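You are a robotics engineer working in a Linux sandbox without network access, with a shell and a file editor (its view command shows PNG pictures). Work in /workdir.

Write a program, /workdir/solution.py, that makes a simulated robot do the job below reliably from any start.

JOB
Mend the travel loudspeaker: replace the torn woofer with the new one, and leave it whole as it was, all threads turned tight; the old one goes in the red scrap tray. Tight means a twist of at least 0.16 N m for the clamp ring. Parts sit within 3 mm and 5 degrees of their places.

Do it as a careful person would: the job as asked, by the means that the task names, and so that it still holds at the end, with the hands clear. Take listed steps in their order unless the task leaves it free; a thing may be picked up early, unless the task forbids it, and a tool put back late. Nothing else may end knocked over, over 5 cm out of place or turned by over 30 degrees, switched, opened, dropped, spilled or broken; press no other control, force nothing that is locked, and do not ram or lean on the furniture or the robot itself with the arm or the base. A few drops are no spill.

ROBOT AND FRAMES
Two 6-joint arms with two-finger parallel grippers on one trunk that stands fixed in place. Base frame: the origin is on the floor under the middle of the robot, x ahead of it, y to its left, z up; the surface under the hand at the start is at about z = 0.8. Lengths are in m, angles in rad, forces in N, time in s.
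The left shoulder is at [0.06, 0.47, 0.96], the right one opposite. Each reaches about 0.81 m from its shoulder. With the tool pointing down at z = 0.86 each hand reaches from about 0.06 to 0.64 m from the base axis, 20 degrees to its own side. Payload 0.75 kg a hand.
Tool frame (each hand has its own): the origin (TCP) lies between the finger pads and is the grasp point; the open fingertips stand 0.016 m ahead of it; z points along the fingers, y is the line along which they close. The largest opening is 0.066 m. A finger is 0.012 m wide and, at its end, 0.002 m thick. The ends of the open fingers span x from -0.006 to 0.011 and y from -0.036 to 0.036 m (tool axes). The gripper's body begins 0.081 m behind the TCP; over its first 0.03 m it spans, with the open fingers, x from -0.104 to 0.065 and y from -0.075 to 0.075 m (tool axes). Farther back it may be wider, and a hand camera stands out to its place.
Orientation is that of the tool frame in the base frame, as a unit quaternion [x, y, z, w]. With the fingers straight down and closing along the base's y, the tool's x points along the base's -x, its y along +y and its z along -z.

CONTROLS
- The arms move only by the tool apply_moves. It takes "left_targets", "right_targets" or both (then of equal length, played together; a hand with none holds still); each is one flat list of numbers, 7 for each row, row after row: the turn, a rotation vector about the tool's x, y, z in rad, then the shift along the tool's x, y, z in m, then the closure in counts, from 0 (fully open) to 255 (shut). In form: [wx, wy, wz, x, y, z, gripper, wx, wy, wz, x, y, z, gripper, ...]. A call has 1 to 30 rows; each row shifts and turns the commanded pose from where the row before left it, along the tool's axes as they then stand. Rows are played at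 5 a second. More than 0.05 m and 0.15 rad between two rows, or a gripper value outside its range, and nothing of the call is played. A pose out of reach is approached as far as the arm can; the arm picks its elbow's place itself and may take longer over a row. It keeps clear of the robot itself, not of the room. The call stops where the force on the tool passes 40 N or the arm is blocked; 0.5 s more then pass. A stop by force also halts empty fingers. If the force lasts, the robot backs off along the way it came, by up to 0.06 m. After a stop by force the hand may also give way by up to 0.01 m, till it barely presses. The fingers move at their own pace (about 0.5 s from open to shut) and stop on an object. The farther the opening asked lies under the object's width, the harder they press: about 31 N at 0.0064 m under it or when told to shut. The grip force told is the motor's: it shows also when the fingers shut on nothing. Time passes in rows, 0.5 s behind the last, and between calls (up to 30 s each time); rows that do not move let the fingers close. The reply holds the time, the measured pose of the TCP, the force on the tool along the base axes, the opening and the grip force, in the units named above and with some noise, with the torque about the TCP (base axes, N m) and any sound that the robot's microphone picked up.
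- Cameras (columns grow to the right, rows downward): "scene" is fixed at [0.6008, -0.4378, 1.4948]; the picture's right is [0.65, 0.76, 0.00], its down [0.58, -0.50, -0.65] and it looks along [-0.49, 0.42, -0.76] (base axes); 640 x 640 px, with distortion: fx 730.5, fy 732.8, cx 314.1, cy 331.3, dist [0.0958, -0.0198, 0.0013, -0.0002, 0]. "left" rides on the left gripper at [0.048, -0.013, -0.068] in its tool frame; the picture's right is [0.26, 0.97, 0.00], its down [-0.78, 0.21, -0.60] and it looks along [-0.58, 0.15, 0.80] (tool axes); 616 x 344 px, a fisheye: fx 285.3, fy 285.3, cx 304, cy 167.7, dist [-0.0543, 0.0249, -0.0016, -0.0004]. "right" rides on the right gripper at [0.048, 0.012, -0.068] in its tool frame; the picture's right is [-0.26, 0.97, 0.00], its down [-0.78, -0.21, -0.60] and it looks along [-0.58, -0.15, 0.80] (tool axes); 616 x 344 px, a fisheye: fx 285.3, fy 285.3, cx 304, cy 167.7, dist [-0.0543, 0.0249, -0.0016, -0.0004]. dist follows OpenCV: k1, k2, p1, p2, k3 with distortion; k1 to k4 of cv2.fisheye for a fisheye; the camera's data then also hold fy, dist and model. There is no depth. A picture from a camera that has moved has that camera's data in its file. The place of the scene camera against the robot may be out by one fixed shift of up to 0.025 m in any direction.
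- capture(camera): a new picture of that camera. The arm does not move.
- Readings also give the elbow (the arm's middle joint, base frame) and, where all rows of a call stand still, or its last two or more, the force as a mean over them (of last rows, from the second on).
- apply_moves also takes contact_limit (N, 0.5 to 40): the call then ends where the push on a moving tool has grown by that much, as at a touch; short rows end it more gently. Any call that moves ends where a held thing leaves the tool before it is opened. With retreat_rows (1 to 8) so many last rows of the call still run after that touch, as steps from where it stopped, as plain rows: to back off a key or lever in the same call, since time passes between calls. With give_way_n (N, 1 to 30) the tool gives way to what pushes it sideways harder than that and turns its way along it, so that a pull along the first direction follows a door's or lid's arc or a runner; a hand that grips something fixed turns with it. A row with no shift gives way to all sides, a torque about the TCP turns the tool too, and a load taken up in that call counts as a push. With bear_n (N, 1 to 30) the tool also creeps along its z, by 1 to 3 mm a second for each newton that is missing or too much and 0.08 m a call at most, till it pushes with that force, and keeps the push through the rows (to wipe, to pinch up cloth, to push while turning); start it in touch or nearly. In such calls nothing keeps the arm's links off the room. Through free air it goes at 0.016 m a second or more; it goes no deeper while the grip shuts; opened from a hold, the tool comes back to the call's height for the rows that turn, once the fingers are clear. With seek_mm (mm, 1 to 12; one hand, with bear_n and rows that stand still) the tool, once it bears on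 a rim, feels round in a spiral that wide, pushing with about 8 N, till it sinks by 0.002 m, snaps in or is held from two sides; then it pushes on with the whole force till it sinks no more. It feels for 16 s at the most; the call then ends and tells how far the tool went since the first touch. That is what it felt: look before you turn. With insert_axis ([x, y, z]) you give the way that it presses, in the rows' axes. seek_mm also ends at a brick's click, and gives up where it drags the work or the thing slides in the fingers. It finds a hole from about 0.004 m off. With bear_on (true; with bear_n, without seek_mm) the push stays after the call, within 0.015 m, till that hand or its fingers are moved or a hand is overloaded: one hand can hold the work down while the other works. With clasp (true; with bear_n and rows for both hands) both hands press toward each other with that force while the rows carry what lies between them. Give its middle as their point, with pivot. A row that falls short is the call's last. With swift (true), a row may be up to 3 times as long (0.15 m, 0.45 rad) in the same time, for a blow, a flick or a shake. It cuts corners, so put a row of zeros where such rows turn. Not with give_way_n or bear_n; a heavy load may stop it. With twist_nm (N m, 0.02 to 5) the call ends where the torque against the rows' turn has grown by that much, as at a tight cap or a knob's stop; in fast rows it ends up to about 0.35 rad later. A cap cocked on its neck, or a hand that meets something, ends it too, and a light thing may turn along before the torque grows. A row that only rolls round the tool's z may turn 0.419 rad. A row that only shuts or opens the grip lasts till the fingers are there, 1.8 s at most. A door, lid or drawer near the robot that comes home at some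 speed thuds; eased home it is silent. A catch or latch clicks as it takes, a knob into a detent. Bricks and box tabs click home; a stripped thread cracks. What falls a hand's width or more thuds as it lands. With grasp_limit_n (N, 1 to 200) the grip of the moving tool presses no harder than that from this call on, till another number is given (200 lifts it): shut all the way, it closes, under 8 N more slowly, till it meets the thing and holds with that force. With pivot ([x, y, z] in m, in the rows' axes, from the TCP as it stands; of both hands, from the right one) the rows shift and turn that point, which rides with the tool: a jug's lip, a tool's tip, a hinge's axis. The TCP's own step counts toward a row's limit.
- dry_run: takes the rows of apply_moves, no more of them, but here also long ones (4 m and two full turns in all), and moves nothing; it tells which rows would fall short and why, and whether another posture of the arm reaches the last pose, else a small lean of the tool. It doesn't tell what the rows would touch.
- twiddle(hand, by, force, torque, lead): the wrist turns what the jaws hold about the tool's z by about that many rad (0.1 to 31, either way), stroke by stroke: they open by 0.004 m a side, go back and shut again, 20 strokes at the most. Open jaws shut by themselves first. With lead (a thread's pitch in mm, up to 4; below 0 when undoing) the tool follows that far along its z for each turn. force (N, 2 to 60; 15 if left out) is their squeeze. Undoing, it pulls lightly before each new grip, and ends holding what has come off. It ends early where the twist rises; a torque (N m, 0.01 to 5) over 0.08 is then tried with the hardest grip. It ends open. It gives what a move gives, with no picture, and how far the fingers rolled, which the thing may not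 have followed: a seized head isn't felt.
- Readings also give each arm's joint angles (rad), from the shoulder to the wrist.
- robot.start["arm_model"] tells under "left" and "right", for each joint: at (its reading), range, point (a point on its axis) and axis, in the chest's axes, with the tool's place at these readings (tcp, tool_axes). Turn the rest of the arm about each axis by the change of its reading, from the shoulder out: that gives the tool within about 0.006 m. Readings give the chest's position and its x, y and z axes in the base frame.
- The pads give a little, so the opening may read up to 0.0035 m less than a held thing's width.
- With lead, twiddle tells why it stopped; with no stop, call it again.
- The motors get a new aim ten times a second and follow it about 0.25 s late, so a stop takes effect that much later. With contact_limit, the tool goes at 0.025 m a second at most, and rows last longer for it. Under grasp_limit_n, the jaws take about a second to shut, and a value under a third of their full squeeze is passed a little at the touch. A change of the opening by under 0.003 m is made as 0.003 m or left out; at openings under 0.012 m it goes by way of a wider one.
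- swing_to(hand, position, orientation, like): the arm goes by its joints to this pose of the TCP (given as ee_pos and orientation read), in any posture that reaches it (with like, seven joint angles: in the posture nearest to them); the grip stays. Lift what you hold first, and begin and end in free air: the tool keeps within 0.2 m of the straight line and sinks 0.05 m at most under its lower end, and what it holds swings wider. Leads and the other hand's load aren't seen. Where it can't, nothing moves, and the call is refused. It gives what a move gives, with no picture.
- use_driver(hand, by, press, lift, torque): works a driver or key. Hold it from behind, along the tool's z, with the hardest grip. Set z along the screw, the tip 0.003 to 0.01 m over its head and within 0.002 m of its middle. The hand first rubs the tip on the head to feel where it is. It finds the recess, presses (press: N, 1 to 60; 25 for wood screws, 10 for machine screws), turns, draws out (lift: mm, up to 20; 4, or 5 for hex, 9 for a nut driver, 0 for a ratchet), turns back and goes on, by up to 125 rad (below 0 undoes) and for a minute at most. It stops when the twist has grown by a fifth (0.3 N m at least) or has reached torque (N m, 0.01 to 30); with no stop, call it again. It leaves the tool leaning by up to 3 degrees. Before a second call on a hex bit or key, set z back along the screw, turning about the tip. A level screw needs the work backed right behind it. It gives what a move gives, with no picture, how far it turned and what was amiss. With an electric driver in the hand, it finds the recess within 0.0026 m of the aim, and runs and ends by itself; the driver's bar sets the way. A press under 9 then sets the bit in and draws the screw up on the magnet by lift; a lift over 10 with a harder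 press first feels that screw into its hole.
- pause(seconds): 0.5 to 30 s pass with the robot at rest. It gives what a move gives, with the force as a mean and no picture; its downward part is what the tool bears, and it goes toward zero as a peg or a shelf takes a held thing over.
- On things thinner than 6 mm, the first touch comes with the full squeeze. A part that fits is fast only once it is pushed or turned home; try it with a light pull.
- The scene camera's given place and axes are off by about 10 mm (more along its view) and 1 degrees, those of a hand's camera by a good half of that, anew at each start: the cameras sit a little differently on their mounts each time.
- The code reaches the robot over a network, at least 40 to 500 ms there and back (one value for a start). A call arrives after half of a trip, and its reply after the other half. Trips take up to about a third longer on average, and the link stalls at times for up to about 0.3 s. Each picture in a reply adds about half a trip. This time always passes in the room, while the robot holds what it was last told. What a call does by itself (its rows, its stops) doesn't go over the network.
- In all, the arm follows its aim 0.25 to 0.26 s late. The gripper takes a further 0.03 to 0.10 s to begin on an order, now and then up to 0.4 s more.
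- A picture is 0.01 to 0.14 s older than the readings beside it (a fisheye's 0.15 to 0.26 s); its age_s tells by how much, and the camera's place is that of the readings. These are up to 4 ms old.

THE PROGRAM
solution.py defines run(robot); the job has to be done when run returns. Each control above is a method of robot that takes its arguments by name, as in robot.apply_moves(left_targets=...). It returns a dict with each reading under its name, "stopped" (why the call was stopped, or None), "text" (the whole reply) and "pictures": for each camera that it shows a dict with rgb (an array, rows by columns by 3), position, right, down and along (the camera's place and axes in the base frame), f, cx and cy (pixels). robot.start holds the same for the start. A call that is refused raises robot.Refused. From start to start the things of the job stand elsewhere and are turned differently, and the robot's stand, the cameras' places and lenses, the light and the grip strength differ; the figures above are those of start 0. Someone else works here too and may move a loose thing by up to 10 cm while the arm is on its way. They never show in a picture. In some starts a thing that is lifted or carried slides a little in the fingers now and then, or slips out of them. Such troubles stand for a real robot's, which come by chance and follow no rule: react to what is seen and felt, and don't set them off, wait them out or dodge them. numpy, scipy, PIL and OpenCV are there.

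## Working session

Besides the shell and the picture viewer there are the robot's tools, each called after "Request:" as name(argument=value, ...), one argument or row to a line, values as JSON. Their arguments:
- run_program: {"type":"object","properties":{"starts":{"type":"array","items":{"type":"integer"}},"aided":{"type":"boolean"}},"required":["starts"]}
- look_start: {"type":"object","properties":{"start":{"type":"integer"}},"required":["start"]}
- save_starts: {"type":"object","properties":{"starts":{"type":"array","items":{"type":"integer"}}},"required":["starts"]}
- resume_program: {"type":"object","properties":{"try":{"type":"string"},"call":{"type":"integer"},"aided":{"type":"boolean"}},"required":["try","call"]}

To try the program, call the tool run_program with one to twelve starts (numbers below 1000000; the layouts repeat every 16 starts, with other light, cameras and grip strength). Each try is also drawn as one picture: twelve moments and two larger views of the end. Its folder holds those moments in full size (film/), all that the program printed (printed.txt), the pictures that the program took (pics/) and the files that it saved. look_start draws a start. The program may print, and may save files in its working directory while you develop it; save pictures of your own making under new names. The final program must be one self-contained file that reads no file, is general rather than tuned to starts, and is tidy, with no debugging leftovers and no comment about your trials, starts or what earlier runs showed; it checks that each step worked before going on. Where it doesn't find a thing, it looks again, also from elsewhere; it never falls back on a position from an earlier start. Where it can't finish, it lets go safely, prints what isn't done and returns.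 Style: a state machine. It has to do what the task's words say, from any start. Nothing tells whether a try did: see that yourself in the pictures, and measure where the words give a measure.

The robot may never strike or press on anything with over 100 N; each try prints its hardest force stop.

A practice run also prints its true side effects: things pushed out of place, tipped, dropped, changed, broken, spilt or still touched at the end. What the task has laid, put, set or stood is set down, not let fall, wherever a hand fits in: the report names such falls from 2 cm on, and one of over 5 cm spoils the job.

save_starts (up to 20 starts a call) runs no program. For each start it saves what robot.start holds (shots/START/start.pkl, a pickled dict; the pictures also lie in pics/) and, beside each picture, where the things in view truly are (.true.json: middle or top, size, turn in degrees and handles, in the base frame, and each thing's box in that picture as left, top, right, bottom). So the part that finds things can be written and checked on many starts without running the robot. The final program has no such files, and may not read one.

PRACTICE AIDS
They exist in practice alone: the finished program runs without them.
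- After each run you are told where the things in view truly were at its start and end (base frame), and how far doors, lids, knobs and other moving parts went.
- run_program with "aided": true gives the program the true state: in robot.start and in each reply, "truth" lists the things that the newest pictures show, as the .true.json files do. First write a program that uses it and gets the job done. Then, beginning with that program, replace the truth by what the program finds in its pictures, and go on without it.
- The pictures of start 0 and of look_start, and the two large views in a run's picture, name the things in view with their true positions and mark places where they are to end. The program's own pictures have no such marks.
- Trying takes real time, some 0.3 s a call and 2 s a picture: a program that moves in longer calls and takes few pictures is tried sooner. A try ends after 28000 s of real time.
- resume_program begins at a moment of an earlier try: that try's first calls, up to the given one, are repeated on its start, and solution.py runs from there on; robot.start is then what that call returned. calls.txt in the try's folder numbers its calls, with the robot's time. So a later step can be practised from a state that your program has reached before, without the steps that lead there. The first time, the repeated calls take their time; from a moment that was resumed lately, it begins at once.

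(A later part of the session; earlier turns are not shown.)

```bash
cd /workdir
cat dev/src/50_cell.py; sed -n 1,400p dev/src/30_things.py | grep -n "^def \|^class \|^[A-Z_]* = " | cut -c1-190
```

```text
# ---------------------------------------------------------------- what is known of the arms and the bench

ERROR_SPREAD = np.r_[np.radians([2.5, 1.0, 1.5, 3.5, 3.5, 3.0]), 0.004, 0.004, 0.003]
ROBOT_BASE = Solid(None, pose(), (BENCH_EDGE, 0.65), 0.0, TABLE + 0.035)


class Place(Enum):
    CASE = "seated in the speaker"
    BENCH = "on the bench, or loose on the speaker"
    TRAY = "in the tray"
    HAND = "in a hand"
    UNKNOWN = "out of sight"


class Cell:
    """Where the things are, and one Kalman filter over both arms' reading errors and the case's place."""

    def __init__(self, robot):
        self.robot = robot
        self.left, self.right = self.hands = [Hand(self, name) for name in ("left", "right")]
        self.left.other, self.right.other = self.right, self.left
        self.case = None
        self.doubt = np.diag(np.r_[ERROR_SPREAD, ERROR_SPREAD, 0.02, 0.02, 0.05] ** 2)
        self.where = dict.fromkeys((SPEAKER, NEW, TRAY), Place.UNKNOWN) | dict.fromkeys((GRILLE, RING, TORN), Place.CASE)
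        self.frames = {}
        self.handled = {RING}
        self.bare = np.zeros(len(MAP), bool)

    def case_may_have_moved(self, distance):
        self.doubt[18:, 18:] += np.diag([distance, distance, distance * 8]) ** 2

    def learn(self, arm, seen):
        """Take in a sighting of the case; returns the case's pose as that arm now places it."""
        in_tool = inverse(arm.tool()) @ seen.frame
        first = 9 * self.hands.index(arm)
        rows = np.zeros((6, 21))
        rows[:, first:first + 6] = -arm.chain.jacobian(arm.q + arm.error[:6], seen.frame[:3, 3])
        rows[:3, first + 6:first + 9] = -np.eye(3)
        rows[[0, 1, 5], [18, 19, 20]] = 1
        noise = seen.covariance + np.diag(spread(0.0005, 0.0005, 0.2, 0.25) ** 2)
        self.doubt[first:first + 9, first:first + 9] += np.diag((0.03 * ERROR_SPREAD) ** 2)
        miss = gap(seen.frame, self.case)
        if miss @ np.linalg.solve(rows @ self.doubt @ rows.T + noise, miss) > 30:
            self.case_may_have_moved(0.1)
        total = rows @ self.doubt @ rows.T + noise
        if miss @ np.linalg.solve(total, miss) < 40:
            gain = self.doubt @ rows.T @ np.linalg.inv(total)
            change = gain @ miss
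            self.doubt = self.doubt - gain @ rows @ self.doubt
            self.left.error, self.right.error = self.left.error + change[:9], self.right.error + change[9:18]
            self.case = nudge(self.case, np.array([*change[18:20], 0, 0, 0, change[20]]))
        return arm.tool() @ in_tool

    def case_outline(self, screens=()):
        return case_outline(self.outermost(), screens)

    def measure_case(self, view, reach, screens=()):
        """The best sighting of the case at its known place, else within about `reach`, else anywhere in the view."""
        outline = self.case_outline(screens)
        known = fit_outline(view, self.case, outline, spread(0.004, 0.003, 1.0, 3))
        searched = search_case(view, outline, self.case, reach, min(reach, 0.024), 8 * reach)
        fits = [known, fit_outline(view, searched, outline, spread(0.01, 0.25 * reach, 90 * reach, 6))]
        if not any(fit and fit.share > 0.55 for fit in fits):
            fits.append(find_case(view, outline))
        fits = [fit for fit in fits if fit and fit.share > 0.4 and fit.support >= (20 if fit is known else 50)]
        seen = max(fits, key=lambda fit: fit.support * (1.25 if fit is known else 1), default=None)
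        grille = seen and self.untouched(GRILLE) and see_grille(view, seen.frame @ pose(Z * GRILLE.seat), 0.012)
        if grille:
            foot = grille.frame @ pose(-Z * GRILLE.seat)
            foot = foot @ flat_pose(0, 0, 0, yaw_of(inverse(foot) @ seen.frame))
            tilt = np.degrees(np.sqrt(grille.covariance[3, 3] + grille.covariance[4, 4]))
            firm = fit_outline(view, foot, outline, spread(0.0003, 0.0003, tilt, 3), (3.5, 2.5))
            if firm and firm.support > 0.8 * seen.support:
                return firm
        return seen if seen and np.linalg.eigvalsh(seen.covariance[:3, :3]).max() < 0.0025 ** 2 else None

    def sight_case(self, arm, view, reach=0.012, screens=()):
        """The case's pose as measured in this view, whose own pose is brought up to date; or None."""
        seen = self.measure_case(view, reach, screens)
        if seen is None:
            return None
        neck = self.learn(arm, seen) @ pose(Z * NECK.seat)
        view.frame = arm.tool() @ arm.mount
        arm.sightings += 1
        return levelled(neck) @ pose(-Z * NECK.seat)

    def scene(self):
        """A view from the scene camera, set right by the case where that shows in it."""
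        view = View(self.robot.capture(camera="scene")["pictures"]["scene"])
        seen = find_case(view, self.case_outline()) if self.where[SPEAKER] is Place.BENCH else None
        if seen and np.linalg.norm(gap(self.case, seen.frame)[:3]) < 0.06:
            view.frame = shifted(view.frame, gap(self.case, seen.frame)[:3])
        return view

    def lose(self, part):
        self.where[part] = Place.UNKNOWN
        raise Trouble(f"the {part.name} is not where it was")

    def untouched(self, part):
        """Whether the part still sits in the case exactly as it was found."""
        return self.where[part] is Place.CASE and part not in self.handled

    def outermost(self):
        """The part that covers the others in the case."""
        return next((part for part in (GRILLE, RING, TORN, NEW) if self.where[part] is Place.CASE), NECK)

    def seat(self, part):
        return self.case @ pose(Z * part.seat)

    def frame_of(self, part):
        """Where the part was last known to be, or None."""
        if part is SPEAKER:
            return self.case
        return self.seat(part) if part is NECK or self.where[part] is Place.CASE else self.frames.get(part)

    def note(self, part, frame):
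        """Keep in mind that the part lies there, out of its seat."""
        if part is SPEAKER:
            self.where[part], self.case = Place.BENCH, flat_pose(*frame[:2, 3], TABLE, yaw_of(frame))
            self.case_may_have_moved(0.02)
            return
        self.where[part] = Place.BENCH
        if part is TRAY:
            frame = flat_pose(*frame[:2, 3], TABLE + TRAY.height, yaw_of(frame))
        elif not on_case(part, frame):
            frame = self.grounded(part, levelled(frame) if upright(frame) else frame)
            if self.in_tray(middle_of(part, frame)):
                self.where[part] = Place.TRAY
        self.frames[part] = frame

    def grounded(self, part, frame):
        """The pose, raised or lowered so that the part rests on the bench or on the tray's floor."""
        return shifted(frame, Z * (TABLE + TRAY_FLOOR * self.in_tray(middle_of(part, frame)) - foot_of(part, frame)))

    def astray(self, part):
        """Whether the part has fallen over, or lies loose on the speaker."""
        return (part in PROFILES and self.where[part] in (Place.BENCH, Place.TRAY)
                and (not upright(self.frames[part]) or on_case(part, self.frames[part])))

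    def taken(self, point, part):
        """Whether some other part is known to lie at the point."""
        return any(apart(point, self.frames[other][:3, 3]) < 0.025 for other in (GRILLE, RING, TORN, NEW)
                   if other is not part and self.where[other] in (Place.BENCH, Place.TRAY))

    def spot(self, view, part):
        """A sighting of the part standing anywhere on the bench, or None."""
        return next((seen for seen in spot_part(view, part, TABLE + part.height)
                     if (seen.support >= 100 if part is TRAY else not self.taken(seen.frame[:3, 3], part))), None)

    def clues(self, view, part):
        """Rough poses at which the view seems to show a part that may have fallen, those nearest its last place first."""
        if part is not TORN and (seen := self.spot(view, part)):
            yield self.grounded(part, levelled(seen.frame))
        starts = [self.grounded(part, pose(point)) for point in likely_places(view, part)]
        starts.append(self.case @ pose(X * 0.06 + Z * (CASE_TOP + part.height)))
        if part.seat > self.outermost().seat:
            starts.append(shifted(self.seat(part), Z * 0.005))
        starts = [start for start in starts if view.shows(view.pixels(start[:3, 3]), 15)
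                  and ROBOT_BASE.distance(start[:3, 3]) > 0 and not self.taken(start[:3, 3], part)]
        for start in sorted(starts, key=lambda start: apart(start[:3, 3], self.frames.get(part, self.case)[:3, 3]))[:5]:
            frame = locate([view], part, start, 0.025)
            if frame is not None and not self.taken(frame[:3, 3], part):
                yield start

    def notice(self, view):
        """Bring the places of the tray and the new woofer up to date, where they stand in this view."""
        for part in (TRAY, NEW):
            if self.where[part] in (Place.BENCH, Place.UNKNOWN) and part not in self.handled:
                if seen := self.spot(view, part):
                    self.note(part, seen.frame)

    def in_tray(self, point):
        return TRAY in self.frames and abs(apply(inverse(self.frames[TRAY]), point)[:2]).max() < TRAY.radius

    def solids(self, without=()):
        found = [ROBOT_BASE]
        if self.case is not None:
            outer = self.outermost()
            half = (np.diff(CASE_ENDS)[0] / 2 - CASE_CORNER, CASE_HALF_WIDTH - CASE_CORNER)
            found += [Solid(SPEAKER, self.case @ pose(CASE_MIDDLE), half, CASE_CORNER, TABLE + CASE_TOP + 0.002),
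                      Solid(NECK, self.case, (0, 0), outer.radius, TABLE + outer.seat + THREAD_LENGTH * (outer is RING))]
        for part, frame in self.frames.items():
            if part is TRAY and self.where[part] is Place.BENCH:
                found += [Solid(TRAY, frame @ flat_pose(0, 0, 0, side) @ pose(X * 0.048), (0, 0.048), 0.002, frame[2, 3])
                          for side in np.arange(4) * np.pi / 2]
            elif self.where[part] in (Place.BENCH, Place.TRAY):
                top = frame[2, 3] + extent(part, frame[:3, 2])[1]
                found.append(Solid(part, pose(middle_of(part, frame)), (0, 0), part.radius + 0.004 * self.astray(part), top))
        return [solid for solid in found if solid.owner not in without]

    def obstacles(self, part, frame):
        """What a hand has to keep clear of, when it holds the part there."""
        if apart(frame[:3, 3], self.case[:3, 3]) < 0.02:
            return self.solids([part, SPEAKER, NECK])
        return self.solids([part, SPEAKER] if on_case(part, frame) else [part])

    def map_bench(self, view):
        """Mark as bare bench what looks bright and colourless in this view."""
        pixels = view.pixels(MAP)
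        sight = MAP - view.frame[:3, 3]
        near = view.shows(pixels) & (np.linalg.norm(sight, axis=1) < 3 * view.frame[2, 3] - 3 * TABLE)
        self.bare |= near & (sample(view.smooth.min(0) * view.neutral, pixels) > 0.72)

    def bare_radius(self, bare):
        """For each place of the map, how far the bench is bare all round it."""
        bare = ndimage.binary_closing(bare.reshape(MAP_SHAPE))
        return ndimage.distance_transform_edt(bare).ravel() * MAP_STEP

    def free_spots(self, part, hands):
        """Places where the part can be set down for these hands, the handiest first."""
        room = np.min([solid.distance(MAP) for solid in self.solids([part])], axis=0) - part.radius
        bare = self.bare_radius(self.bare) - part.radius
        cost = apart(MAP, self.case[:3, 3]) + 3 * np.maximum(0.035 - room, 0) + 3 * np.maximum(0.02 - bare, 0)
        cost += 3 * np.maximum(0.05 + part.radius - ROBOT_BASE.distance(MAP), 0)
        for hand in hands:
            cost += 2 * np.maximum(hand.stretch(MAP) - 0.53, 0)
        cost[(room < 0.015) | (bare < 0.004)] = np.inf
        while np.isfinite(cost.min()):
            spot = MAP[cost.argmin()]
            cost[apart(MAP, spot) < 0.02] = np.inf
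            if not self.in_tray(spot):
                yield spot
6:CASE_ENDS = (-0.035, 0.097)
7:CASE_HALF_WIDTH = 0.031
8:CASE_CORNER = 0.0092
9:CASE_TOP = 0.042
10:CASE_BEVEL = 0.0018
11:CASE_FOOT = 0.005
12:LABEL = (0.035, 0.093, -0.008, 0.026)
13:CASE_MIDDLE = X * 0.031
16:def rounded_rim(x0, x1, half_width, corner):
32:def label_rim():
43:def case_outline(outermost, screens=()):
66:def turned_about(frame, point, yaw):
70:def search_case(view, outline, guess, reach, height, yaw):
80:def find_case(view, outline):
97:def in_work_area(place):
105:class Part:
113:GRILLE = Part("grille", 0.029, 0.0205, 0.0625, 0.0165)
114:RING = Part("clamp ring", 0.0255, 0.016, 0.059, 0.012)
115:TORN = Part("torn woofer", 0.02, 0.025, 0.056, 0.0055)
116:NEW = Part("new woofer", 0.02, 0.025, 0.056, 0.0065)
117:TRAY = Part("scrap tray", 0.05, 0.024)
118:SPEAKER = Part("loudspeaker", 0.066, CASE_TOP)
119:NECK = Part("neck", 0.022, 0.006, 0.048, 0.0045)
120:TRAY_FLOOR = 0.004
121:THREAD_LENGTH = 0.0045
122:ROUND = circle(72)
125:def facing(view, frame, points, normals):
130:def wall_outline(view, frame, rim, normals, depth, *images):
136:def circle_outline(radius, depth, normals, *images):
141:def ring_outline(view, frame):
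149:def new_outline(view, frame):
153:def tray_outline(view, frame):
158:OUTLINES = {RING: ring_outline, NEW: new_outline, TRAY: tray_outline}
161:def see_part(view, part, guess, reach, height=0.001, tilt=1.0):
185:def spot_part(view, part, height):
204:HOLE_PITCH = 0.0042
205:HOLE_REACH = 5.8
206:SIXTH = np.exp(1j * np.pi / 3)
207:LATTICE = grid(np.arange(-14, 15), np.arange(-14, 15)) @ [1, SIXTH]
210:def hole_spots(view, bright):
229:def number_holes(places):
254:def see_grille(view, guess, reach, bright=False):
```

```bash
cd /workdir; sed -n 120,200p dev/src/30_things.py; grep -n "class View" -A62 dev/src/20_vision.py | cut -c1-150; cat dev/bench.py | head -40 | cut -c1-200
```

```text
TRAY_FLOOR = 0.004
THREAD_LENGTH = 0.0045
ROUND = circle(72)


def facing(view, frame, points, normals):
    """Which points of an upright wall face the camera."""
    return ((apply(inverse(frame), view.frame[:3, 3]) - points) * normals).sum(1) > 0


def wall_outline(view, frame, rim, normals, depth, *images):
    """A wall's silhouette: its top edge on the far side, its foot on the near side."""
    points = rim - Z * depth * facing(view, frame, rim, normals)[:, None]
    return Contour(points, np.cross(Z, normals), normals, *images)


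def circle_outline(radius, depth, normals, *images):
    """A level circle; with a negative radius its normals point inward, as round a hole."""
    return Contour(normals * radius - Z * depth, np.cross(Z, normals), normals, *images)


def ring_outline(view, frame):
    """Those edges of the ring's top face behind which no wall shows: the far rim, and the near side of the hole."""
    far = ROUND[~facing(view, frame, ROUND * 0.04, ROUND)]
    near = ROUND[facing(view, frame, ROUND * 0.0, ROUND)]
    images = -view.warmth, view.orange, 1 - view.orange, np.maximum(view.yellow, 1 - view.clear)
    return [circle_outline(0.0257, 0.0009, far, *images), circle_outline(-0.0173, 0.0009, -near, *images)]


def new_outline(view, frame):
    return [circle_outline(0.01425, 0.0015, ROUND, -view.warmth, view.yellow, 1 - view.yellow)]


def tray_outline(view, frame):
    rim, normals = rounded_rim(-TRAY.radius, TRAY.radius, TRAY.radius, 0.008)
    return [wall_outline(view, frame, rim, normals, TRAY.height - 0.002, -view.warmth, view.red, 1 - view.red)]


OUTLINES = {RING: ring_outline, NEW: new_outline, TRAY: tray_outline}


def see_part(view, part, guess, reach, height=0.001, tilt=1.0):
    """The part within `reach` of the guess, at about its height (m) and tilt (degrees); or None."""
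    if part is GRILLE:
        return see_grille(view, guess, reach) or see_grille(view, guess, reach, bright=True)
    outline, start = OUTLINES[part], guess
    height = min(height, 0.001) if part is NEW else height      # its cone is too small to tell the distance
    turns, fine = (span(np.pi / 4, 0.13), 0.003) if part is TRAY else ([0.0], 0.0015)
    for wide, step, width in ((reach, 2.4 * fine, 1.4 * fine), (min(reach, 0.006), 0.8 * fine, fine)):
        shifts = grid(span(wide, step), span(wide, step), span(2 * height, 0.005) if height > 0.002 else [0.0])
        shifts = shifts[view.shows(view.pixels(start[:3, 3] + shifts), -20)]
        if not len(shifts):
            return None
        start = search_outline(view, [start @ flat_pose(0, 0, 0, yaw) for yaw in turns], outline, shifts, width)
        turns = np.array(turns)[abs(np.array(turns)) < 0.01]
    best = None
    for shift in np.r_[[0 * X], circle(4) * 0.003]:
        seen = fit_outline(view, shifted(start, shift), outline, spread(0.01, height, tilt, 10))
        if seen and (not best or seen.support > best.support):
            best = seen
        if best and best.share > 0.8:
            break
    return best if best and best.support >= 36 and best.share > (0.7 if part is RING else 0.55) else None


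def spot_part(view, part, height):
    """Sightings of the part anywhere in the picture, standing upright with its top at that height."""
    if part is GRILLE:
        blue = view.colour[..., 2]
        marks = cv2.blur(cv2.morphologyEx(blue, cv2.MORPH_BLACKHAT, np.ones((7, 7))) * view.neutral, (15, 15)) > 0.07
    else:
        marks = {RING: view.orange, NEW: view.yellow, TRAY: view.red}[part] > 0.5
    _, _, stats, centres = cv2.connectedComponentsWithStats(marks.astype(np.uint8))
    found = []
    for index in 1 + np.argsort(-stats[1:, cv2.CC_STAT_AREA])[:20]:
        place = view.on_level(centres[index], height)
        size = (part.radius * view.focal[0] / np.linalg.norm(place - view.frame[:3, 3])) ** 2 * np.pi
        if in_work_area(place) and 0.12 < stats[index, cv2.CC_STAT_AREA] / size < 3:
            found.append(see_part(view, part, pose(place), 0.8 * part.radius))
    return sorted((seen for seen in found if seen and seen.share > 0.75), key=lambda seen: -seen.support)

5:class View:
6-    """One picture, with the pose of its camera."""
7-
8-    def __init__(self, picture, frame=None):
9-        self.rgb = np.asarray(picture["rgb"], np.float32)
10-        self.focal = np.array([picture["f"], picture.get("fy", picture["f"])])
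11-        self.centre = np.array([picture["cx"], picture["cy"]])
12-        self.dist = np.array(picture.get("dist", np.zeros(5)), float)
13-        self.fisheye = picture.get("model") == "fisheye"
14-        if frame is None:
15-            u, _, v = np.linalg.svd(np.array([picture["right"], picture["down"], picture["along"]]).T)
16-            frame = pose(picture["position"], u @ v)
17-        self.frame = frame
18-        self.clear = np.ones(self.rgb.shape[:2], np.float32)    # 0 where the camera's own hand is in the way
19-
20-    def pixels(self, points):
21-        local = (points - self.frame[:3, 3]) @ self.frame[:3, :3]
22-        k, flat = self.dist, local[..., :2]
23-        if self.fisheye:
24-            radius = np.hypot(flat[..., 0], flat[..., 1]) + 1e-12
25-            angle = np.minimum(np.arctan2(radius, local[..., 2]), 1.6)
26-            a2 = angle * angle
27-            plane = flat * (angle * (1 + a2 * (k[0] + a2 * (k[1] + a2 * (k[2] + a2 * k[3])))) / radius)[..., None]
28-        else:
29-            a, b = np.moveaxis(np.clip(flat / np.maximum(local[..., 2:], 1e-3), -1, 1), -1, 0)
30-            r2 = a * a + b * b
31-            scale = 1 + r2 * (k[0] + r2 * (k[1] + r2 * k[4]))
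32-            plane = np.stack([a * scale + 2 * k[2] * a * b + k[3] * (r2 + 2 * a * a),
33-                              b * scale + k[2] * (r2 + 2 * b * b) + 2 * k[3] * a * b], -1)
34-        return plane * self.focal + self.centre
35-
36-    def rays(self, pixels):
37-        plane = (np.asarray(pixels, float) - self.centre) / self.focal
38-        bent = np.linalg.norm(plane, axis=-1, keepdims=True) + 1e-12
39-        true, k = bent, self.dist
40-        for _ in range(8):
41-            t2 = true * true
42-            tail = k[2] + t2 * k[3] if self.fisheye else k[4]
43-            true = bent / (1 + t2 * (k[0] + t2 * (k[1] + t2 * tail)))
44-        angle = true if self.fisheye else np.arctan(true)
45-        return np.concatenate([plane / bent * np.sin(angle), np.cos(angle)], -1) @ self.frame[:3, :3].T
46-
47-    def on_level(self, pixels, height):
48-        """Where the pixels' rays meet the level plane at that height."""
49-        rays = self.rays(pixels)
50-        return self.frame[:3, 3] + rays * (height - self.frame[2, 3]) / np.minimum(rays[..., 2:], -1e-3)
51-
52-    def shows(self, pixels, margin=3):
53-        rows, columns = self.rgb.shape[:2]
54-        u, v = pixels[..., 0], pixels[..., 1]
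55-        inside = (u > margin) & (v > margin) & (u < columns - 1 - margin) & (v < rows - 1 - margin)
56-        return inside & (np.hypot(u - self.centre[0], v - self.centre[1]) < 295) if self.fisheye else inside
57-
58-    @cached_property
59-    def colour(self):
60-        """The picture with its colour cast taken out, scaled so that the bench top is about 1."""
61-        pixels = self.rgb[::3, ::3].reshape(-1, 3)
62-        pale = pixels[np.ptp(pixels, axis=1) < 0.25 * pixels.max(1)]
63-        level = np.percentile(pale.mean(1), 88)
64-        unclipped = pale[(pale.mean(1) > 0.7 * level) & (pale.max(1) < 250)]
65-        cast = np.median(unclipped / unclipped.mean(1, keepdims=True), axis=0) if len(unclipped) > 50 else 1.0
66-        return (self.rgb / (cast * max(level, 110.0))).astype(np.float32)
67-
# bench.py : helpers to replay vision on all saved hand pictures
exec(open('/workdir/dev/lab.py').read())
NAMES={GRILLE:'round grille',RING:'clamp ring',TORN:'torn woofer',NEW:'new woofer',TRAY:'scrap tray'}
def runs(*pats): return [os.path.basename(d) for p in pats for d in sorted(glob.glob(f'/workdir/runs/{p}*')) if os.path.exists(d+'/log.pkl') and glob.glob(d+'/pics/*png')]
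def true_top(T,part):
    t=T[NAMES[part]]; return flat_pose(*(np.array(t['centre'])+Z*part.height/2),np.radians(t['yaw']))
def sheet(items,cols=4,scale=.5,out='/tmp/m.png'):
    ims=[]
    for label,im in items:
        im=cv2.resize(im,None,fx=scale,fy=scale,interpolation=cv2.INTER_AREA); cv2.putText(im,label,(3,12),0,.42,(0,255,255),1); ims.append(im)
    while len(ims)%cols: ims.append(0*ims[0])
    cv2.imwrite(out,np.vstack([np.hstack(ims[i:i+cols]) for i in range(0,len(ims),cols)]))
def crop(v,point,half=.045,size=200,img=None):
    c=v.pixels(point); r=half*v.focal[0]/np.linalg.norm(point-v.frame[:3,3]); s=size/2/r
    return cv2.warpAffine(bgr(v) if img is None else img,np.array([[s,0,size/2-s*c[0]],[0,s,size/2-s*c[1]]]),(size,size),flags=cv2.INTER_CUBIC)
def finger_cover(v,tool,opening,points):
    """share of the points that the fingers hide (rough)"""
    eye=v.frame[:3,3]; b=hand_balls(opening,np.zeros(3))[7:]; c=apply(tool,b[:,:3]); d=unit(points-eye)
    t=((c-eye)@d.T).T; dist=np.linalg.norm(eye+d[:,None]*t[...,None]-c,axis=2)
    return (dist<b[:,3]*.8).any(1).mean()
```

```bash
cd /workdir; ls; wc -l dev/src/*; cat dev/build.sh; cat dev/src/70_repair.py
```

```text
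__pycache__
dev
pics
runs
shots
solution.py
start0
    17 dev/src/00_head.py
   153 dev/src/10_geometry.py
   293 dev/src/20_vision.py
   274 dev/src/30_things.py
   205 dev/src/35_strays.py
   228 dev/src/40_arm.py
    93 dev/src/45_space.py
   224 dev/src/50_cell.py
   348 dev/src/60_hands.py
   596 dev/src/70_repair.py
  2431 total
#!/bin/bash
# build.sh -> final (no footer);  build.sh dbg -> with footer;  build.sh dev/eN.py -> experiment + footer;  CK=file.pkl embeds a checkpoint
cd /workdir
if [ -z "$1" ]; then cat dev/src/*.py > solution.py
elif [ "$1" = dbg ]; then cat dev/src/*.py dev/footer.py > solution.py
else cat dev/src/*.py "$@" dev/footer.py > solution.py; fi
if [ -n "$CK" ]; then echo "_STATE = '$(base64 -w0 $CK)'" >> solution.py; fi
python3 -m py_compile solution.py
python3 - <<'P'
import ast,collections
c=collections.Counter(n.name for n in ast.parse(open('/workdir/solution.py').read()).body if isinstance(n,(ast.FunctionDef,ast.ClassDef)))
d=[k for k,v in c.items() if v>1 and k not in('run','identify')]
if d: print('DUPLICATE NAMES',d)
P


# ---------------------------------------------------------------- planning

UPRIGHT_REACH = 0.568       # from the shoulder, with the fingers straight down
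LEANING_REACH = 0.71
NEAREST_WORK = 0.25         # clear of the robot's trunk and of the bench's edge
LABEL_SPOTS = [np.array([x, 0.004, CASE_TOP]) for x in (0.043, 0.053)]


def plan_move(cell, part, source, targets):
    """The easiest stance for taking the part from which it can be brought to one of the targets, or None."""
    plans = []
    for hand in cell.hands:
        for lean in LEANS if upright(source) else FULL_LEANS:
            for take in hand.grasps(part, source, [lean])[:5]:
                give = hand.placing(part, held_frame(take.tool, source), targets, take.q)
                if give:
                    take.cost += give.cost
                    plans.append(take)
    return easiest(plans)


def scrap_poses(tray, source):
    """Poses of the torn woofer on the tray's floor: upright, or tilted as it is at the source."""
    floor = apply(tray, Z * (TRAY_FLOOR - TRAY.height))
    return resting(TORN, floor) + ([] if upright(source) else resting(TORN, floor, tilt_of(source)))


def plan_pull(cell):
    """Stances for one hand round the grille and the other on the label, and the spot on the label."""
    plans = []
    for puller in cell.hands:
        grips = puller.grasps(GRILLE, cell.seat(GRILLE), FULL_LEANS)
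        for spot in LABEL_SPOTS:
            holds = puller.other.presses(apply(cell.case, spot), FULL_LEANS, cell.solids([SPEAKER]))
            for grip in grips if holds else ():
                gaps = ball_gap(grip.balls, np.array([hold.balls for hold in holds]))
                costs = [0.5 * hold.cost for hold in holds] + 60 * np.maximum(0.022 - gaps, 0) + 20 * spot[0]
                if gaps[costs.argmin()] > 0.012:
                    plans.append((grip.cost + costs.min(), grip, holds[costs.argmin()], spot))
    return min(plans, key=lambda plan: plan[0])[1:] if plans else None


def overreach(cell, places):
    """By how much the arms would fall short of their work, were the case's axis at each of these places."""
    short = np.min([hand.stretch(places) for hand in cell.hands], axis=0) - UPRIGHT_REACH
    short = np.maximum(short, NEAREST_WORK - places[..., 0])
    if cell.untouched(GRILLE):
        label = places + cell.case[:3, :3] @ LABEL_SPOTS[0]
        both = [np.maximum(hand.stretch(places), hand.other.stretch(label)) for hand in cell.hands]
        short = np.maximum(short, np.min(both, axis=0) - LEANING_REACH)
    return short


def plan_slide(cell, spare):
    """The least shift of the case over bare bench that brings it within reach."""
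    shifts = grid(span(0.1, MAP_STEP), span(0.1, MAP_STEP), [0.0])
    shifts = shifts[overreach(cell, cell.case[:3, 3] + shifts) < -spare]
    rim = apply(cell.case, rounded_rim(*CASE_ENDS, CASE_HALF_WIDTH, CASE_CORNER)[0][::4])
    room = np.min([solid.distance(rim + shifts[:, None]) for solid in cell.solids([SPEAKER, NECK])], axis=(0, 2))
    return shifts[(np.linalg.norm(shifts, axis=1) + 5 * np.maximum(0.015 - room, 0)).argmin()]


# ---------------------------------------------------------------- the job

CASE_PRESS = 22.0           # N, with which one hand holds the case down while the other pulls the grille
ROCKING = np.r_[[0 * Z], np.repeat(circle(8) * 0.8, 2, axis=0), [0 * Z]]    # N m; a straight pull jams the grille
STROKE = 2.8                # the wrist rolls this far to either side in a stroke
RING_THREAD = 6.6 * np.pi   # the ring is free after this much of a turn
RING_TWIST = 0.21           # N m, beyond the friction of the wrist
SWEEP = grid([0.3, 0.5], [-0.3, -0.1, 0.1, 0.3], [TABLE])


@dataclass
class Play:
    """How far a part may be from its seat: below, above and aside (m), and its tilt (degrees)."""
    below: float
    above: float
    aside: float
    tilt: float

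    def allows(self, miss):
        return (-self.below < miss[2, 3] < self.above and np.hypot(*miss[:2, 3]) < self.aside
                and tilt_of(miss) < np.radians(self.tilt))


SEATED = {GRILLE: Play(0.002, 0.012, 0.003, 8), RING: Play(0.002, THREAD_LENGTH + 0.002, 0.002, 5),
          TORN: Play(0.006, 0.006, 0.005, 12), NEW: Play(0.004, 0.004, 0.003, 7)}
ON_NECK = Play(0.006, 0.012, 0.006, 12)
RING_TIGHT = Play(0.002, 0.003, 0.002, 5)
GRILLE_SNAPPED = Play(0.0015, 0.001, 0.002, 3)
GRILLE_HOME = Play(0.0015, 0.0006, 0.002, 3)
PATIENCE = 16               # for one state; a pass counts as 1, a failure as 3


class State(Enum):
    SEARCH = "find a thing"
    CALIBRATE = "calibrate the arms"
    PUT_DOWN = "set down what a hand holds"
    STAND_UP = "stand a fallen part on the bench"
    SLIDE = "slide the speaker within reach"
    PULL_GRILLE = "pull the grille off"
    UNSCREW = "unscrew the clamp ring"
    SCRAP = "put the torn woofer in the scrap tray"
    INSERT = "put the new woofer in"
    SEAT_RING = "set the clamp ring on its thread"
    TIGHTEN = "turn the clamp ring tight"
    FIT_GRILLE = "set the grille on"
    PRESS_GRILLE = "press the grille home"
    SLIDE_BACK = "slide the speaker back"
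    CHECK = "check the work"


class Repair:
    """The state machine. Each state does one step and checks it; the next state follows from where the things are."""

    def __init__(self, robot):
        self.robot = robot
        self.cell = Cell(robot)
        self.hands = self.cell.hands
        self.seated = set()         # the parts that were seen to sit right in the case
        self.fastened = set()       # those of them that were then turned tight or pressed home
        self.checked = False
        self.home = None            # where the case stood at first
        self.spare = 0.0            # how far inside the arms' reach the case has to stand
        self.threaded = RING_THREAD
        self.ring_press = 10.0      # N; keeps the case from turning with the ring

    def due(self):
        """The states that are still to be gone through, in their order."""
        cell, where = self.cell, self.cell.where
        self.seated = seated = {part for part in self.seated if where[part] is Place.CASE}
        self.fastened = fastened = self.fastened & seated
        found = where[SPEAKER] is not Place.UNKNOWN
        rules = [(State.PUT_DOWN, any(hand.part for hand in self.hands)),
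                 (State.SEARCH, not found),
                 (State.CALIBRATE, self.home is None),
                 (State.SEARCH, Place.UNKNOWN in where.values()),
                 (State.STAND_UP, any(map(cell.astray, (GRILLE, RING, NEW)))),
                 (State.SLIDE, found and GRILLE not in fastened and overreach(cell, cell.case[:3, 3]) > 0.008 - self.spare),
                 (State.PULL_GRILLE, where[GRILLE] is Place.CASE and not (RING in fastened and GRILLE in seated)),
                 (State.UNSCREW, where[RING] is Place.CASE and not {NEW, RING} <= seated),
                 (State.SCRAP, where[TORN] is not Place.TRAY),
                 (State.INSERT, NEW not in seated),
                 (State.SEAT_RING, RING not in seated),
                 (State.TIGHTEN, RING not in fastened),
                 (State.FIT_GRILLE, GRILLE not in seated),
                 (State.PRESS_GRILLE, GRILLE not in fastened),
                 (State.SLIDE_BACK, self.home is not None and apart(self.home[:3, 3], cell.case[:3, 3]) > 0.03),
                 (State.CHECK, not self.checked)]
        return list(dict.fromkeys(state for state, is_due in rules if is_due))

    def run(self):
        effort = Counter()
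        for hand in self.hands:
            hand.relax()
        while (due := self.due()) and effort[due[0]] < PATIENCE:
            effort[due[0]] += 1 if self.step(due[0]) else 3
        if due:
            self.give_up()
            print("Not done: " + "; ".join(state.value for state in due) + ".")
        else:
            print("The loudspeaker is mended.")

    def step(self, state):
        if self.attempt(getattr(self, state.name.lower()), state.value):
            return True
        for hand in self.hands:
            hand.shunned.append(hand.q)
        self.recover()
        return False

    @staticmethod
    def attempt(action, purpose="draw back"):
        """Whether the action works. A refused call, or a picture that no sense can be made of, fails it like any trouble."""
        try:
            action()
            return True
        except Exception as trouble:
            print(f"{purpose}: {trouble}")
            return False

    def recover(self):
        """Bring both hands clear, keeping only what they carry."""
        for hand in self.hands:
            self.attempt(hand.draw_back)
        if self.hands[0].gap_to_other([self.hands[0].q]) < 0.05:
            self.attempt(min(self.hands, key=lambda hand: hand.opening + bool(hand.part)).park)
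        for hand in self.hands:
            if not hand.part:
                self.attempt(lambda: hand.set_opening(WIDEST))
        self.cell.case_may_have_moved(0.01)

    def give_up(self):
        for hand in self.hands:
            if hand.part:
                self.attempt(hand.put_down_here)
        for hand in self.hands:
            self.attempt(hand.park)

    def nearest(self, point):
        return min(self.hands, key=lambda hand: hand.stretch(point))

    # ------------------------------------------------ finding things

    def search_views(self, part):
        last = self.cell.frame_of(part)
        if last is None:
            yield self.cell.scene()
        elif self.nearest(last[:3, 3]).go_to_view(last[:3, 3], 0.24):
            yield self.nearest(last[:3, 3]).look()
        for hand in self.hands:
            hand.park()
        yield self.cell.scene()
        for point in SWEEP:
            if self.nearest(point).go_to_view(point, 0.28):
                yield self.nearest(point).look()

    def search(self):
        cell = self.cell
        part = next(part for part, place in cell.where.items() if place is Place.UNKNOWN)
        for view in self.search_views(part):
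            if part in cell.handled:
                for clue in cell.clues(view, part):
                    frame = self.nearest(clue[:3, 3]).inspect(part, clue)
                    if frame is not None:
                        self.judge(part, inverse(cell.seat(part)) @ frame)
                        return
            elif seen := find_case(view, cell.case_outline()) if part is SPEAKER else cell.spot(view, part):
                cell.note(part, seen.frame)
                return
        if part is NEW:
            cell.handled.add(NEW)       # it may have fallen over
        raise Trouble(f"the {part.name} is nowhere to be seen")

    def judge(self, part, miss):
        """Keep in mind where the part is, given its pose against its seat.
        A ring or grille that is askew on the neck may have caught there, so it has to come off the way it did at first."""
        right = SEATED[part].allows(miss)
        self.seated = self.seated | {part} if right else self.seated - {part}
        if right or (part in (RING, GRILLE) and ON_NECK.allows(miss)):
            self.cell.where[part] = Place.CASE
        else:
            self.cell.note(part, self.cell.seat(part) @ miss)

    def calibrate(self):
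        """Each hand finds its camera's place from its fingers, and its reading errors from views of the case."""
        cell = self.cell
        for hand in self.hands:
            pictures, postures = [self.robot.start["pictures"][hand.name]], []
            for distance in (0.22, 0.19, 0.17, 0.2, 0.24, 0.18):
                if not hand.go_to_view(apply(cell.case, CASE_MIDDLE + Z * CASE_TOP), distance, postures):
                    break
                postures.append(hand.q.copy())
                pictures.append(hand.picture())
                mount = find_mount(pictures, hand.stated_mount, hand.opening)
                if mount is not None:
                    hand.mount = mount
                    view = View(pictures[-1], hand.tool() @ hand.mount)
                    if cell.sight_case(hand, view, 0.02 if hand.sightings else 0.045) is None:
                        cell.lose(SPEAKER)
                    cell.map_bench(view)
                    cell.notice(view)
                if hand.sightings >= 3:
                    break
        if not all(hand.sightings for hand in self.hands):
            raise Trouble("a hand has not seen both its fingers and the case")
        self.home = cell.case

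    # ------------------------------------------------ moving things

    def put_down(self):
        for hand in self.hands:
            if hand.part:
                hand.other.park()
                hand.put_down([hand])

    def stand_up(self):
        """A part that lies on its face takes more passes: it is stood on its edge, if need be after a move to open bench."""
        cell = self.cell
        part = next(filter(cell.astray, (GRILLE, RING, NEW)))
        source = cell.frames[part]
        for tilt in (0.0, ON_EDGE, tilt_of(source)):
            for spot in islice(cell.free_spots(part, [self.nearest(source[:3, 3])]), 3):
                if stance := plan_move(cell, part, source, resting(part, spot, tilt)):
                    stance.hand.pick(part, stance)
                    stance.hand.put_down([stance.hand])
                    cell.where[part] = Place.UNKNOWN
                    return
        raise Trouble(f"no hand can take the {part.name} as it lies")

    def fetch(self, part, targets):
        """Pick the part up for these targets; where no hand reaches both ends, it is handed over by way of the bench."""
        cell = self.cell
        stance = plan_move(cell, part, cell.frame_of(part), targets)
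        if stance is None:
            relay = easiest(grasp for hand in self.hands for grasp in hand.grasps(part, cell.frame_of(part), FULL_LEANS))
            if relay:
                relay.hand.pick(part, relay)
                relay.hand.put_down(self.hands, lambda frame: plan_move(cell, part, frame, targets))
                stance = plan_move(cell, part, cell.frame_of(part), targets)
        if stance is None:
            raise Trouble(f"the {part.name} is out of reach")
        stance.hand.pick(part, stance)
        return stance.hand

    def aim_at_case(self, hand, targets, height):
        """Bring the held part that much over its seat, by sight; returns the seat's pose."""
        yaw = yaw_of(hand.bring_over(targets, height + 0.008))
        seat = self.cell.seat(hand.part)
        for reach in (0.03, 0.012):
            known, seat = seat, hand.sight_case(reach)[0] @ pose(Z * hand.part.seat)
            if apart(known[:3, 3], seat[:3, 3]) > reach:
                raise Trouble("the speaker has moved")
            seat = flat_pose(*seat[:3, 3], yaw)
            hand.settle(hand.holding_at(seat, height), 0.0012, 0.002)
        return seat

    def drag_case(self, shift):
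        cell, part = self.cell, self.cell.outermost()
        stance = easiest(grasp for hand in self.hands for grasp in hand.grasps(part, cell.frame_of(part), LEANS)
                         if posture_ok(hand.joints_for(shifted(grasp.tool, shift))))
        if stance is None:
            raise Trouble("no hand can slide the speaker")
        hand, goal = stance.hand, cell.case[:3, 3] + shift
        hand.other.park()
        hand.reach_for(part, stance)
        hand.clasp(part)
        held = inverse(hand.tool()) @ cell.case
        try:
            hand.move(shifted(hand.tool(), (goal - cell.case[:3, 3]) * (1 + 0.003 / np.linalg.norm(shift))), 0.005, rest=1)
        finally:
            cell.note(SPEAKER, hand.tool() @ held)
        hand.release()
        hand.rise()
        cell.sight_case(hand, hand.look())

    def slide(self):
        self.drag_case(plan_slide(self.cell, self.spare))

    def slide_back(self):
        self.drag_case(self.home[:3, 3] - self.cell.case[:3, 3])

    # ------------------------------------------------ taking the speaker apart

    def pull_grille(self):
        cell = self.cell
        plan = plan_pull(cell)
        if plan is None:
            self.spare += 0.015
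            raise Trouble("the hands can't both reach the speaker")
        grip, hold, spot = plan
        puller, holder = grip.hand, hold.hand
        puller.park()
        known, axes = cell.case, hold.tool[:3, :3]
        holder.hover(hold.tool, 0.04)
        case, _ = holder.sight_case(0.03)
        if apart(case[:3, 3], known[:3, 3]) > 0.01:
            raise Trouble("the speaker has moved")
        holder.set_opening(0.0)
        holder.touch(placed(apply(case, spot), axes, lowest_corner(axes)))
        holder.push(-Z * CASE_PRESS)
        frame = puller.reach_for(GRILLE, grip)
        puller.clasp(GRILLE)
        start = puller.tool()
        self.prise(puller, frame[:3, 3])
        puller.take_up(GRILLE, inverse(start) @ frame)
        puller.check_grip()
        holder.rise()
        holder.park()
        holder.set_opening(WIDEST)
        puller.check_load(puller.look())
        puller.put_down([puller, self.nearest(cell.case[:3, 3])])

    def prise(self, puller, top):
        """Rock the grille round, pulling ever harder, till it comes and can be lifted without catching."""
        start, puller.heard = puller.tool(), ""
        for force in (5, 7, 9, 11, 13, 15, 17, 19):
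            puller.push(Z * force, top, ROCKING)
            if "pop" in puller.heard or puller.tool()[2, 3] > start[2, 3] + 0.008:
                puller.move(shifted(start, Z * 0.035), 0.005, rest=1)
                if puller.force[2] > -7.5:
                    return
        raise Trouble("the grille has not come off")

    def grip_ring(self, worker, roll):
        """Take the ring squarely from above, with the wrist at that roll, and bear down on it; returns its pose."""
        cell = self.cell
        if worker.holds(RING):
            worker.release()
            worker.rise(RING.grip + 0.01)
            worker.roll_to(roll)
            cell.case_may_have_moved(0.003)
        else:
            worker.other.park()
            self.over_ring(worker, roll, 0.025)
        for _ in range(3):
            ring = worker.sight(RING, 0.03)
            grasp = grasp_pose(RING, ring, hand_axes(heading_of(worker.tool()), 0), 0.001)
            if apart(grasp[:3, 3], worker.tool()[:3, 3]) < 0.008:
                worker.move(shifted(grasp, Z * (RING.grip + 0.006)), rest=1)
                worker.settle(grasp)
                worker.clasp(RING)
                worker.push(-Z * self.ring_press)
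                return worker.gripped(RING, ring)
            if overreach(cell, cell.case[:3, 3]) > 0.008:
                break
            self.over_ring(worker, roll, 0.015)
        raise Trouble("the speaker has moved")

    def over_ring(self, worker, roll, height):
        top = shifted(self.cell.seat(RING), Z * (RING.grip + height))
        q = worker.joints_for(grasp_pose(RING, top, hand_axes(0, 0), 0.0))
        worker.travel(None if q is None else np.r_[q[:5], roll])

    def unscrew(self):
        worker = self.nearest(self.cell.case[:3, 3])
        for _ in range(8):
            ring = self.grip_ring(worker, STROKE if self.threaded else 0.0)
            if self.threaded:
                stroke = np.clip(self.threaded, 2.2, 2 * STROKE)
                begun = self.break_loose(worker, ring) if self.threaded == RING_THREAD else 0.0
                worker.screw(ring[:3, 3], begun - stroke)
                self.threaded = max(self.threaded - stroke, 0.0)
            if not self.threaded:
                if self.lift_ring(worker, ring):
                    worker.put_down([worker])
                    return
                self.threaded = np.pi
        raise Trouble("the ring does not come free")

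    def break_loose(self, worker, ring):
        """Undo the ring slowly until it runs lightly; returns how far it has turned."""
        worker.screw(ring[:3, 3], -0.35, 0.04)
        twists = []
        for _ in range(3):
            worker.screw(ring[:3, 3], -0.08, 0.04)
            twists.append(abs(worker.torque[2]))
        if np.mean(twists) > 0.22:
            self.press_harder()
            raise Trouble("the case turns with the ring")
        return 0.35 + 0.08 * len(twists)

    def lift_ring(self, worker, ring):
        """Lift the ring off its thread; if the case comes along, set it back."""
        cell = self.cell
        ring, start = worker.gripped(RING, ring), worker.tool()
        worker.move(shifted(start, Z * 0.012), 0.002, rest=1)
        lift, view = worker.tool() @ inverse(start), worker.look()
        outline = case_outline(NECK, [(RING, lift @ ring)])
        standing, lifted = (fit_outline(view, case, outline, spread(0.002, 0.002, 3, 5)) for case in (cell.case, lift @ cell.case))
        if lifted and lifted.frame[2, 3] > TABLE + 0.005 and lifted.support > 10 + (standing.support if standing else 0):
            worker.move(start, 0.002, rest=1)
            return False
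        worker.take_up(RING, inverse(start) @ ring)
        worker.rise(0.018)
        worker.check_load(worker.look())
        return True

    def scrap(self):
        cell = self.cell
        hand = self.fetch(TORN, scrap_poses(cell.frames[TRAY], cell.frame_of(TORN)))
        for _ in range(3):
            known = cell.frames[TRAY]
            target = hand.bring_over(scrap_poses(known, hand.load()), 0.035)
            view = hand.look()
            hand.check_load(view)
            shift = gap(hand.sight(TRAY, 0.03, view), known)[:3]
            if np.linalg.norm(shift) < 0.015:
                hand.lower(shifted(target, shift))
                hand.let_go()
                hand.rise()
                hand.sight(TORN, 0.015)
                return
        raise Trouble("the tray keeps moving")

    # ------------------------------------------------ putting it together

    def sits_right(self, hand, part, play):
        """Whether the part is that near its seat; if it doesn't seem so, a second look from elsewhere decides."""
        for again in (False, True):
            if again:
                hand.go_to_view(self.cell.seat(part)[:3, 3], 0.14, [hand.q])
            case, view = hand.sight_case()
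            seat = case @ pose(Z * part.seat)
            seen = see_part(view, part, seat, 0.01, 0.003, 5)
            if seen and play.allows(inverse(seat) @ seen.frame):
                return True
        return False

    def check_seat(self, hand, part):
        if not self.sits_right(hand, part, SEATED[part]):
            self.cell.lose(part)
        self.seated.add(part)

    def insert(self):
        targets = turns_of(self.cell.seat(NEW))
        hand = self.fetch(NEW, targets)
        hand.lower(self.aim_at_case(hand, targets, 0.023), 0.0007)
        hand.let_go()
        self.cell.where[NEW] = Place.CASE
        hand.rise(0.015)
        self.check_seat(hand, NEW)

    def seat_ring(self):
        """The ring is let go just over the neck, so that it finds the start of the thread by itself."""
        targets = turns_of(self.cell.seat(RING))
        hand = self.fetch(RING, targets)
        seat = self.aim_at_case(hand, targets, THREAD_LENGTH + 0.02)
        hand.settle(hand.holding_at(seat, THREAD_LENGTH + 0.009), 0.0006, 0.0015)
        hand.set_opening(WIDEST)
        hand.part, self.cell.where[RING] = None, Place.CASE
        hand.rise(0.008)
        self.cell.case_may_have_moved(0.003)
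        self.check_seat(hand, RING)

    def tighten(self):
        worker = self.nearest(self.cell.case[:3, 3])
        friction = worker.roll_friction()
        for _ in range(7):
            ring = self.grip_ring(worker, -STROKE)
            if worker.screw(ring[:3, 3], 2 * STROKE, twist_nm=0.12) and self.try_twist(worker, friction):
                self.threaded = RING_THREAD
                worker.release()
                worker.rise(0.02)
                if not self.sits_right(worker, RING, RING_TIGHT):
                    self.seated -= {RING, NEW}
                    raise Trouble("the ring is tight before it is down, so it or the woofer sits askew")
                self.fastened.add(RING)
                return
        self.seated.discard(RING)
        raise Trouble("the ring has not taken the thread")

    def try_twist(self, worker, friction):
        """Turn the ring on in small steps; tells whether it takes the full twist at several of them."""
        ring, firm = self.grip_ring(worker, 0.0), 0
        for _ in range(16):
            worker.screw(ring[:3, 3], 0.045)
            firm += worker.torque[2] - friction > RING_TWIST
            if firm == 4:
                return True
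        self.press_harder()
        return False

    def press_harder(self):
        self.ring_press = min(self.ring_press + 3, 18)

    def fit_grille(self):
        targets = turns_of(self.cell.seat(GRILLE), 6)
        hand = self.fetch(GRILLE, targets)
        hand.lower(self.aim_at_case(hand, targets, 0.025) @ pose(Z * 0.004), 0.0008)
        hand.let_go()
        self.cell.where[GRILLE] = Place.CASE
        hand.rise()
        self.check_seat(hand, GRILLE)

    def press_grille(self):
        cell = self.cell
        top = cell.seat(GRILLE)[:3, 3]
        stance = easiest(press for hand in self.hands for press in hand.presses(top, LEANS, cell.solids([SPEAKER, NECK])))
        if stance is None:
            raise Trouble("the grille is out of reach")
        hand, axes = stance.hand, stance.tool[:3, :3]
        hand.other.park()
        hand.hover(stance.tool, 0.03)
        top = hand.sight(GRILLE, 0.03)[:3, 3]
        hand.set_opening(0.0)
        hand.touch(placed(top, axes, TIP))
        hand.heard = ""
        for force in range(12, 40, 4):
            hand.push(-Z * force, top)
            if "snap" in hand.heard:
                break
        hand.rise()
        hand.set_opening(WIDEST)
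        if not self.sits_right(hand, GRILLE, GRILLE_SNAPPED if "snap" in hand.heard else GRILLE_HOME):
            self.seated.discard(GRILLE)
            raise Trouble("the grille has not gone home")
        self.fastened.add(GRILLE)

    def check(self):
        """A last look at the tray, since others work here too; then the hands go clear."""
        cell = self.cell
        hand = self.nearest(cell.frames[TRAY][:3, 3])
        if hand.go_to_view(cell.frames[TRAY][:3, 3], 0.2):
            view = hand.look()
            hand.sight(TRAY, 0.03, view)
            hand.sight(TORN, 0.03, view)
        for hand in self.hands:
            hand.park()
        self.checked = cell.where[TORN] is Place.TRAY


def run(robot):
    Repair(robot).run()
```

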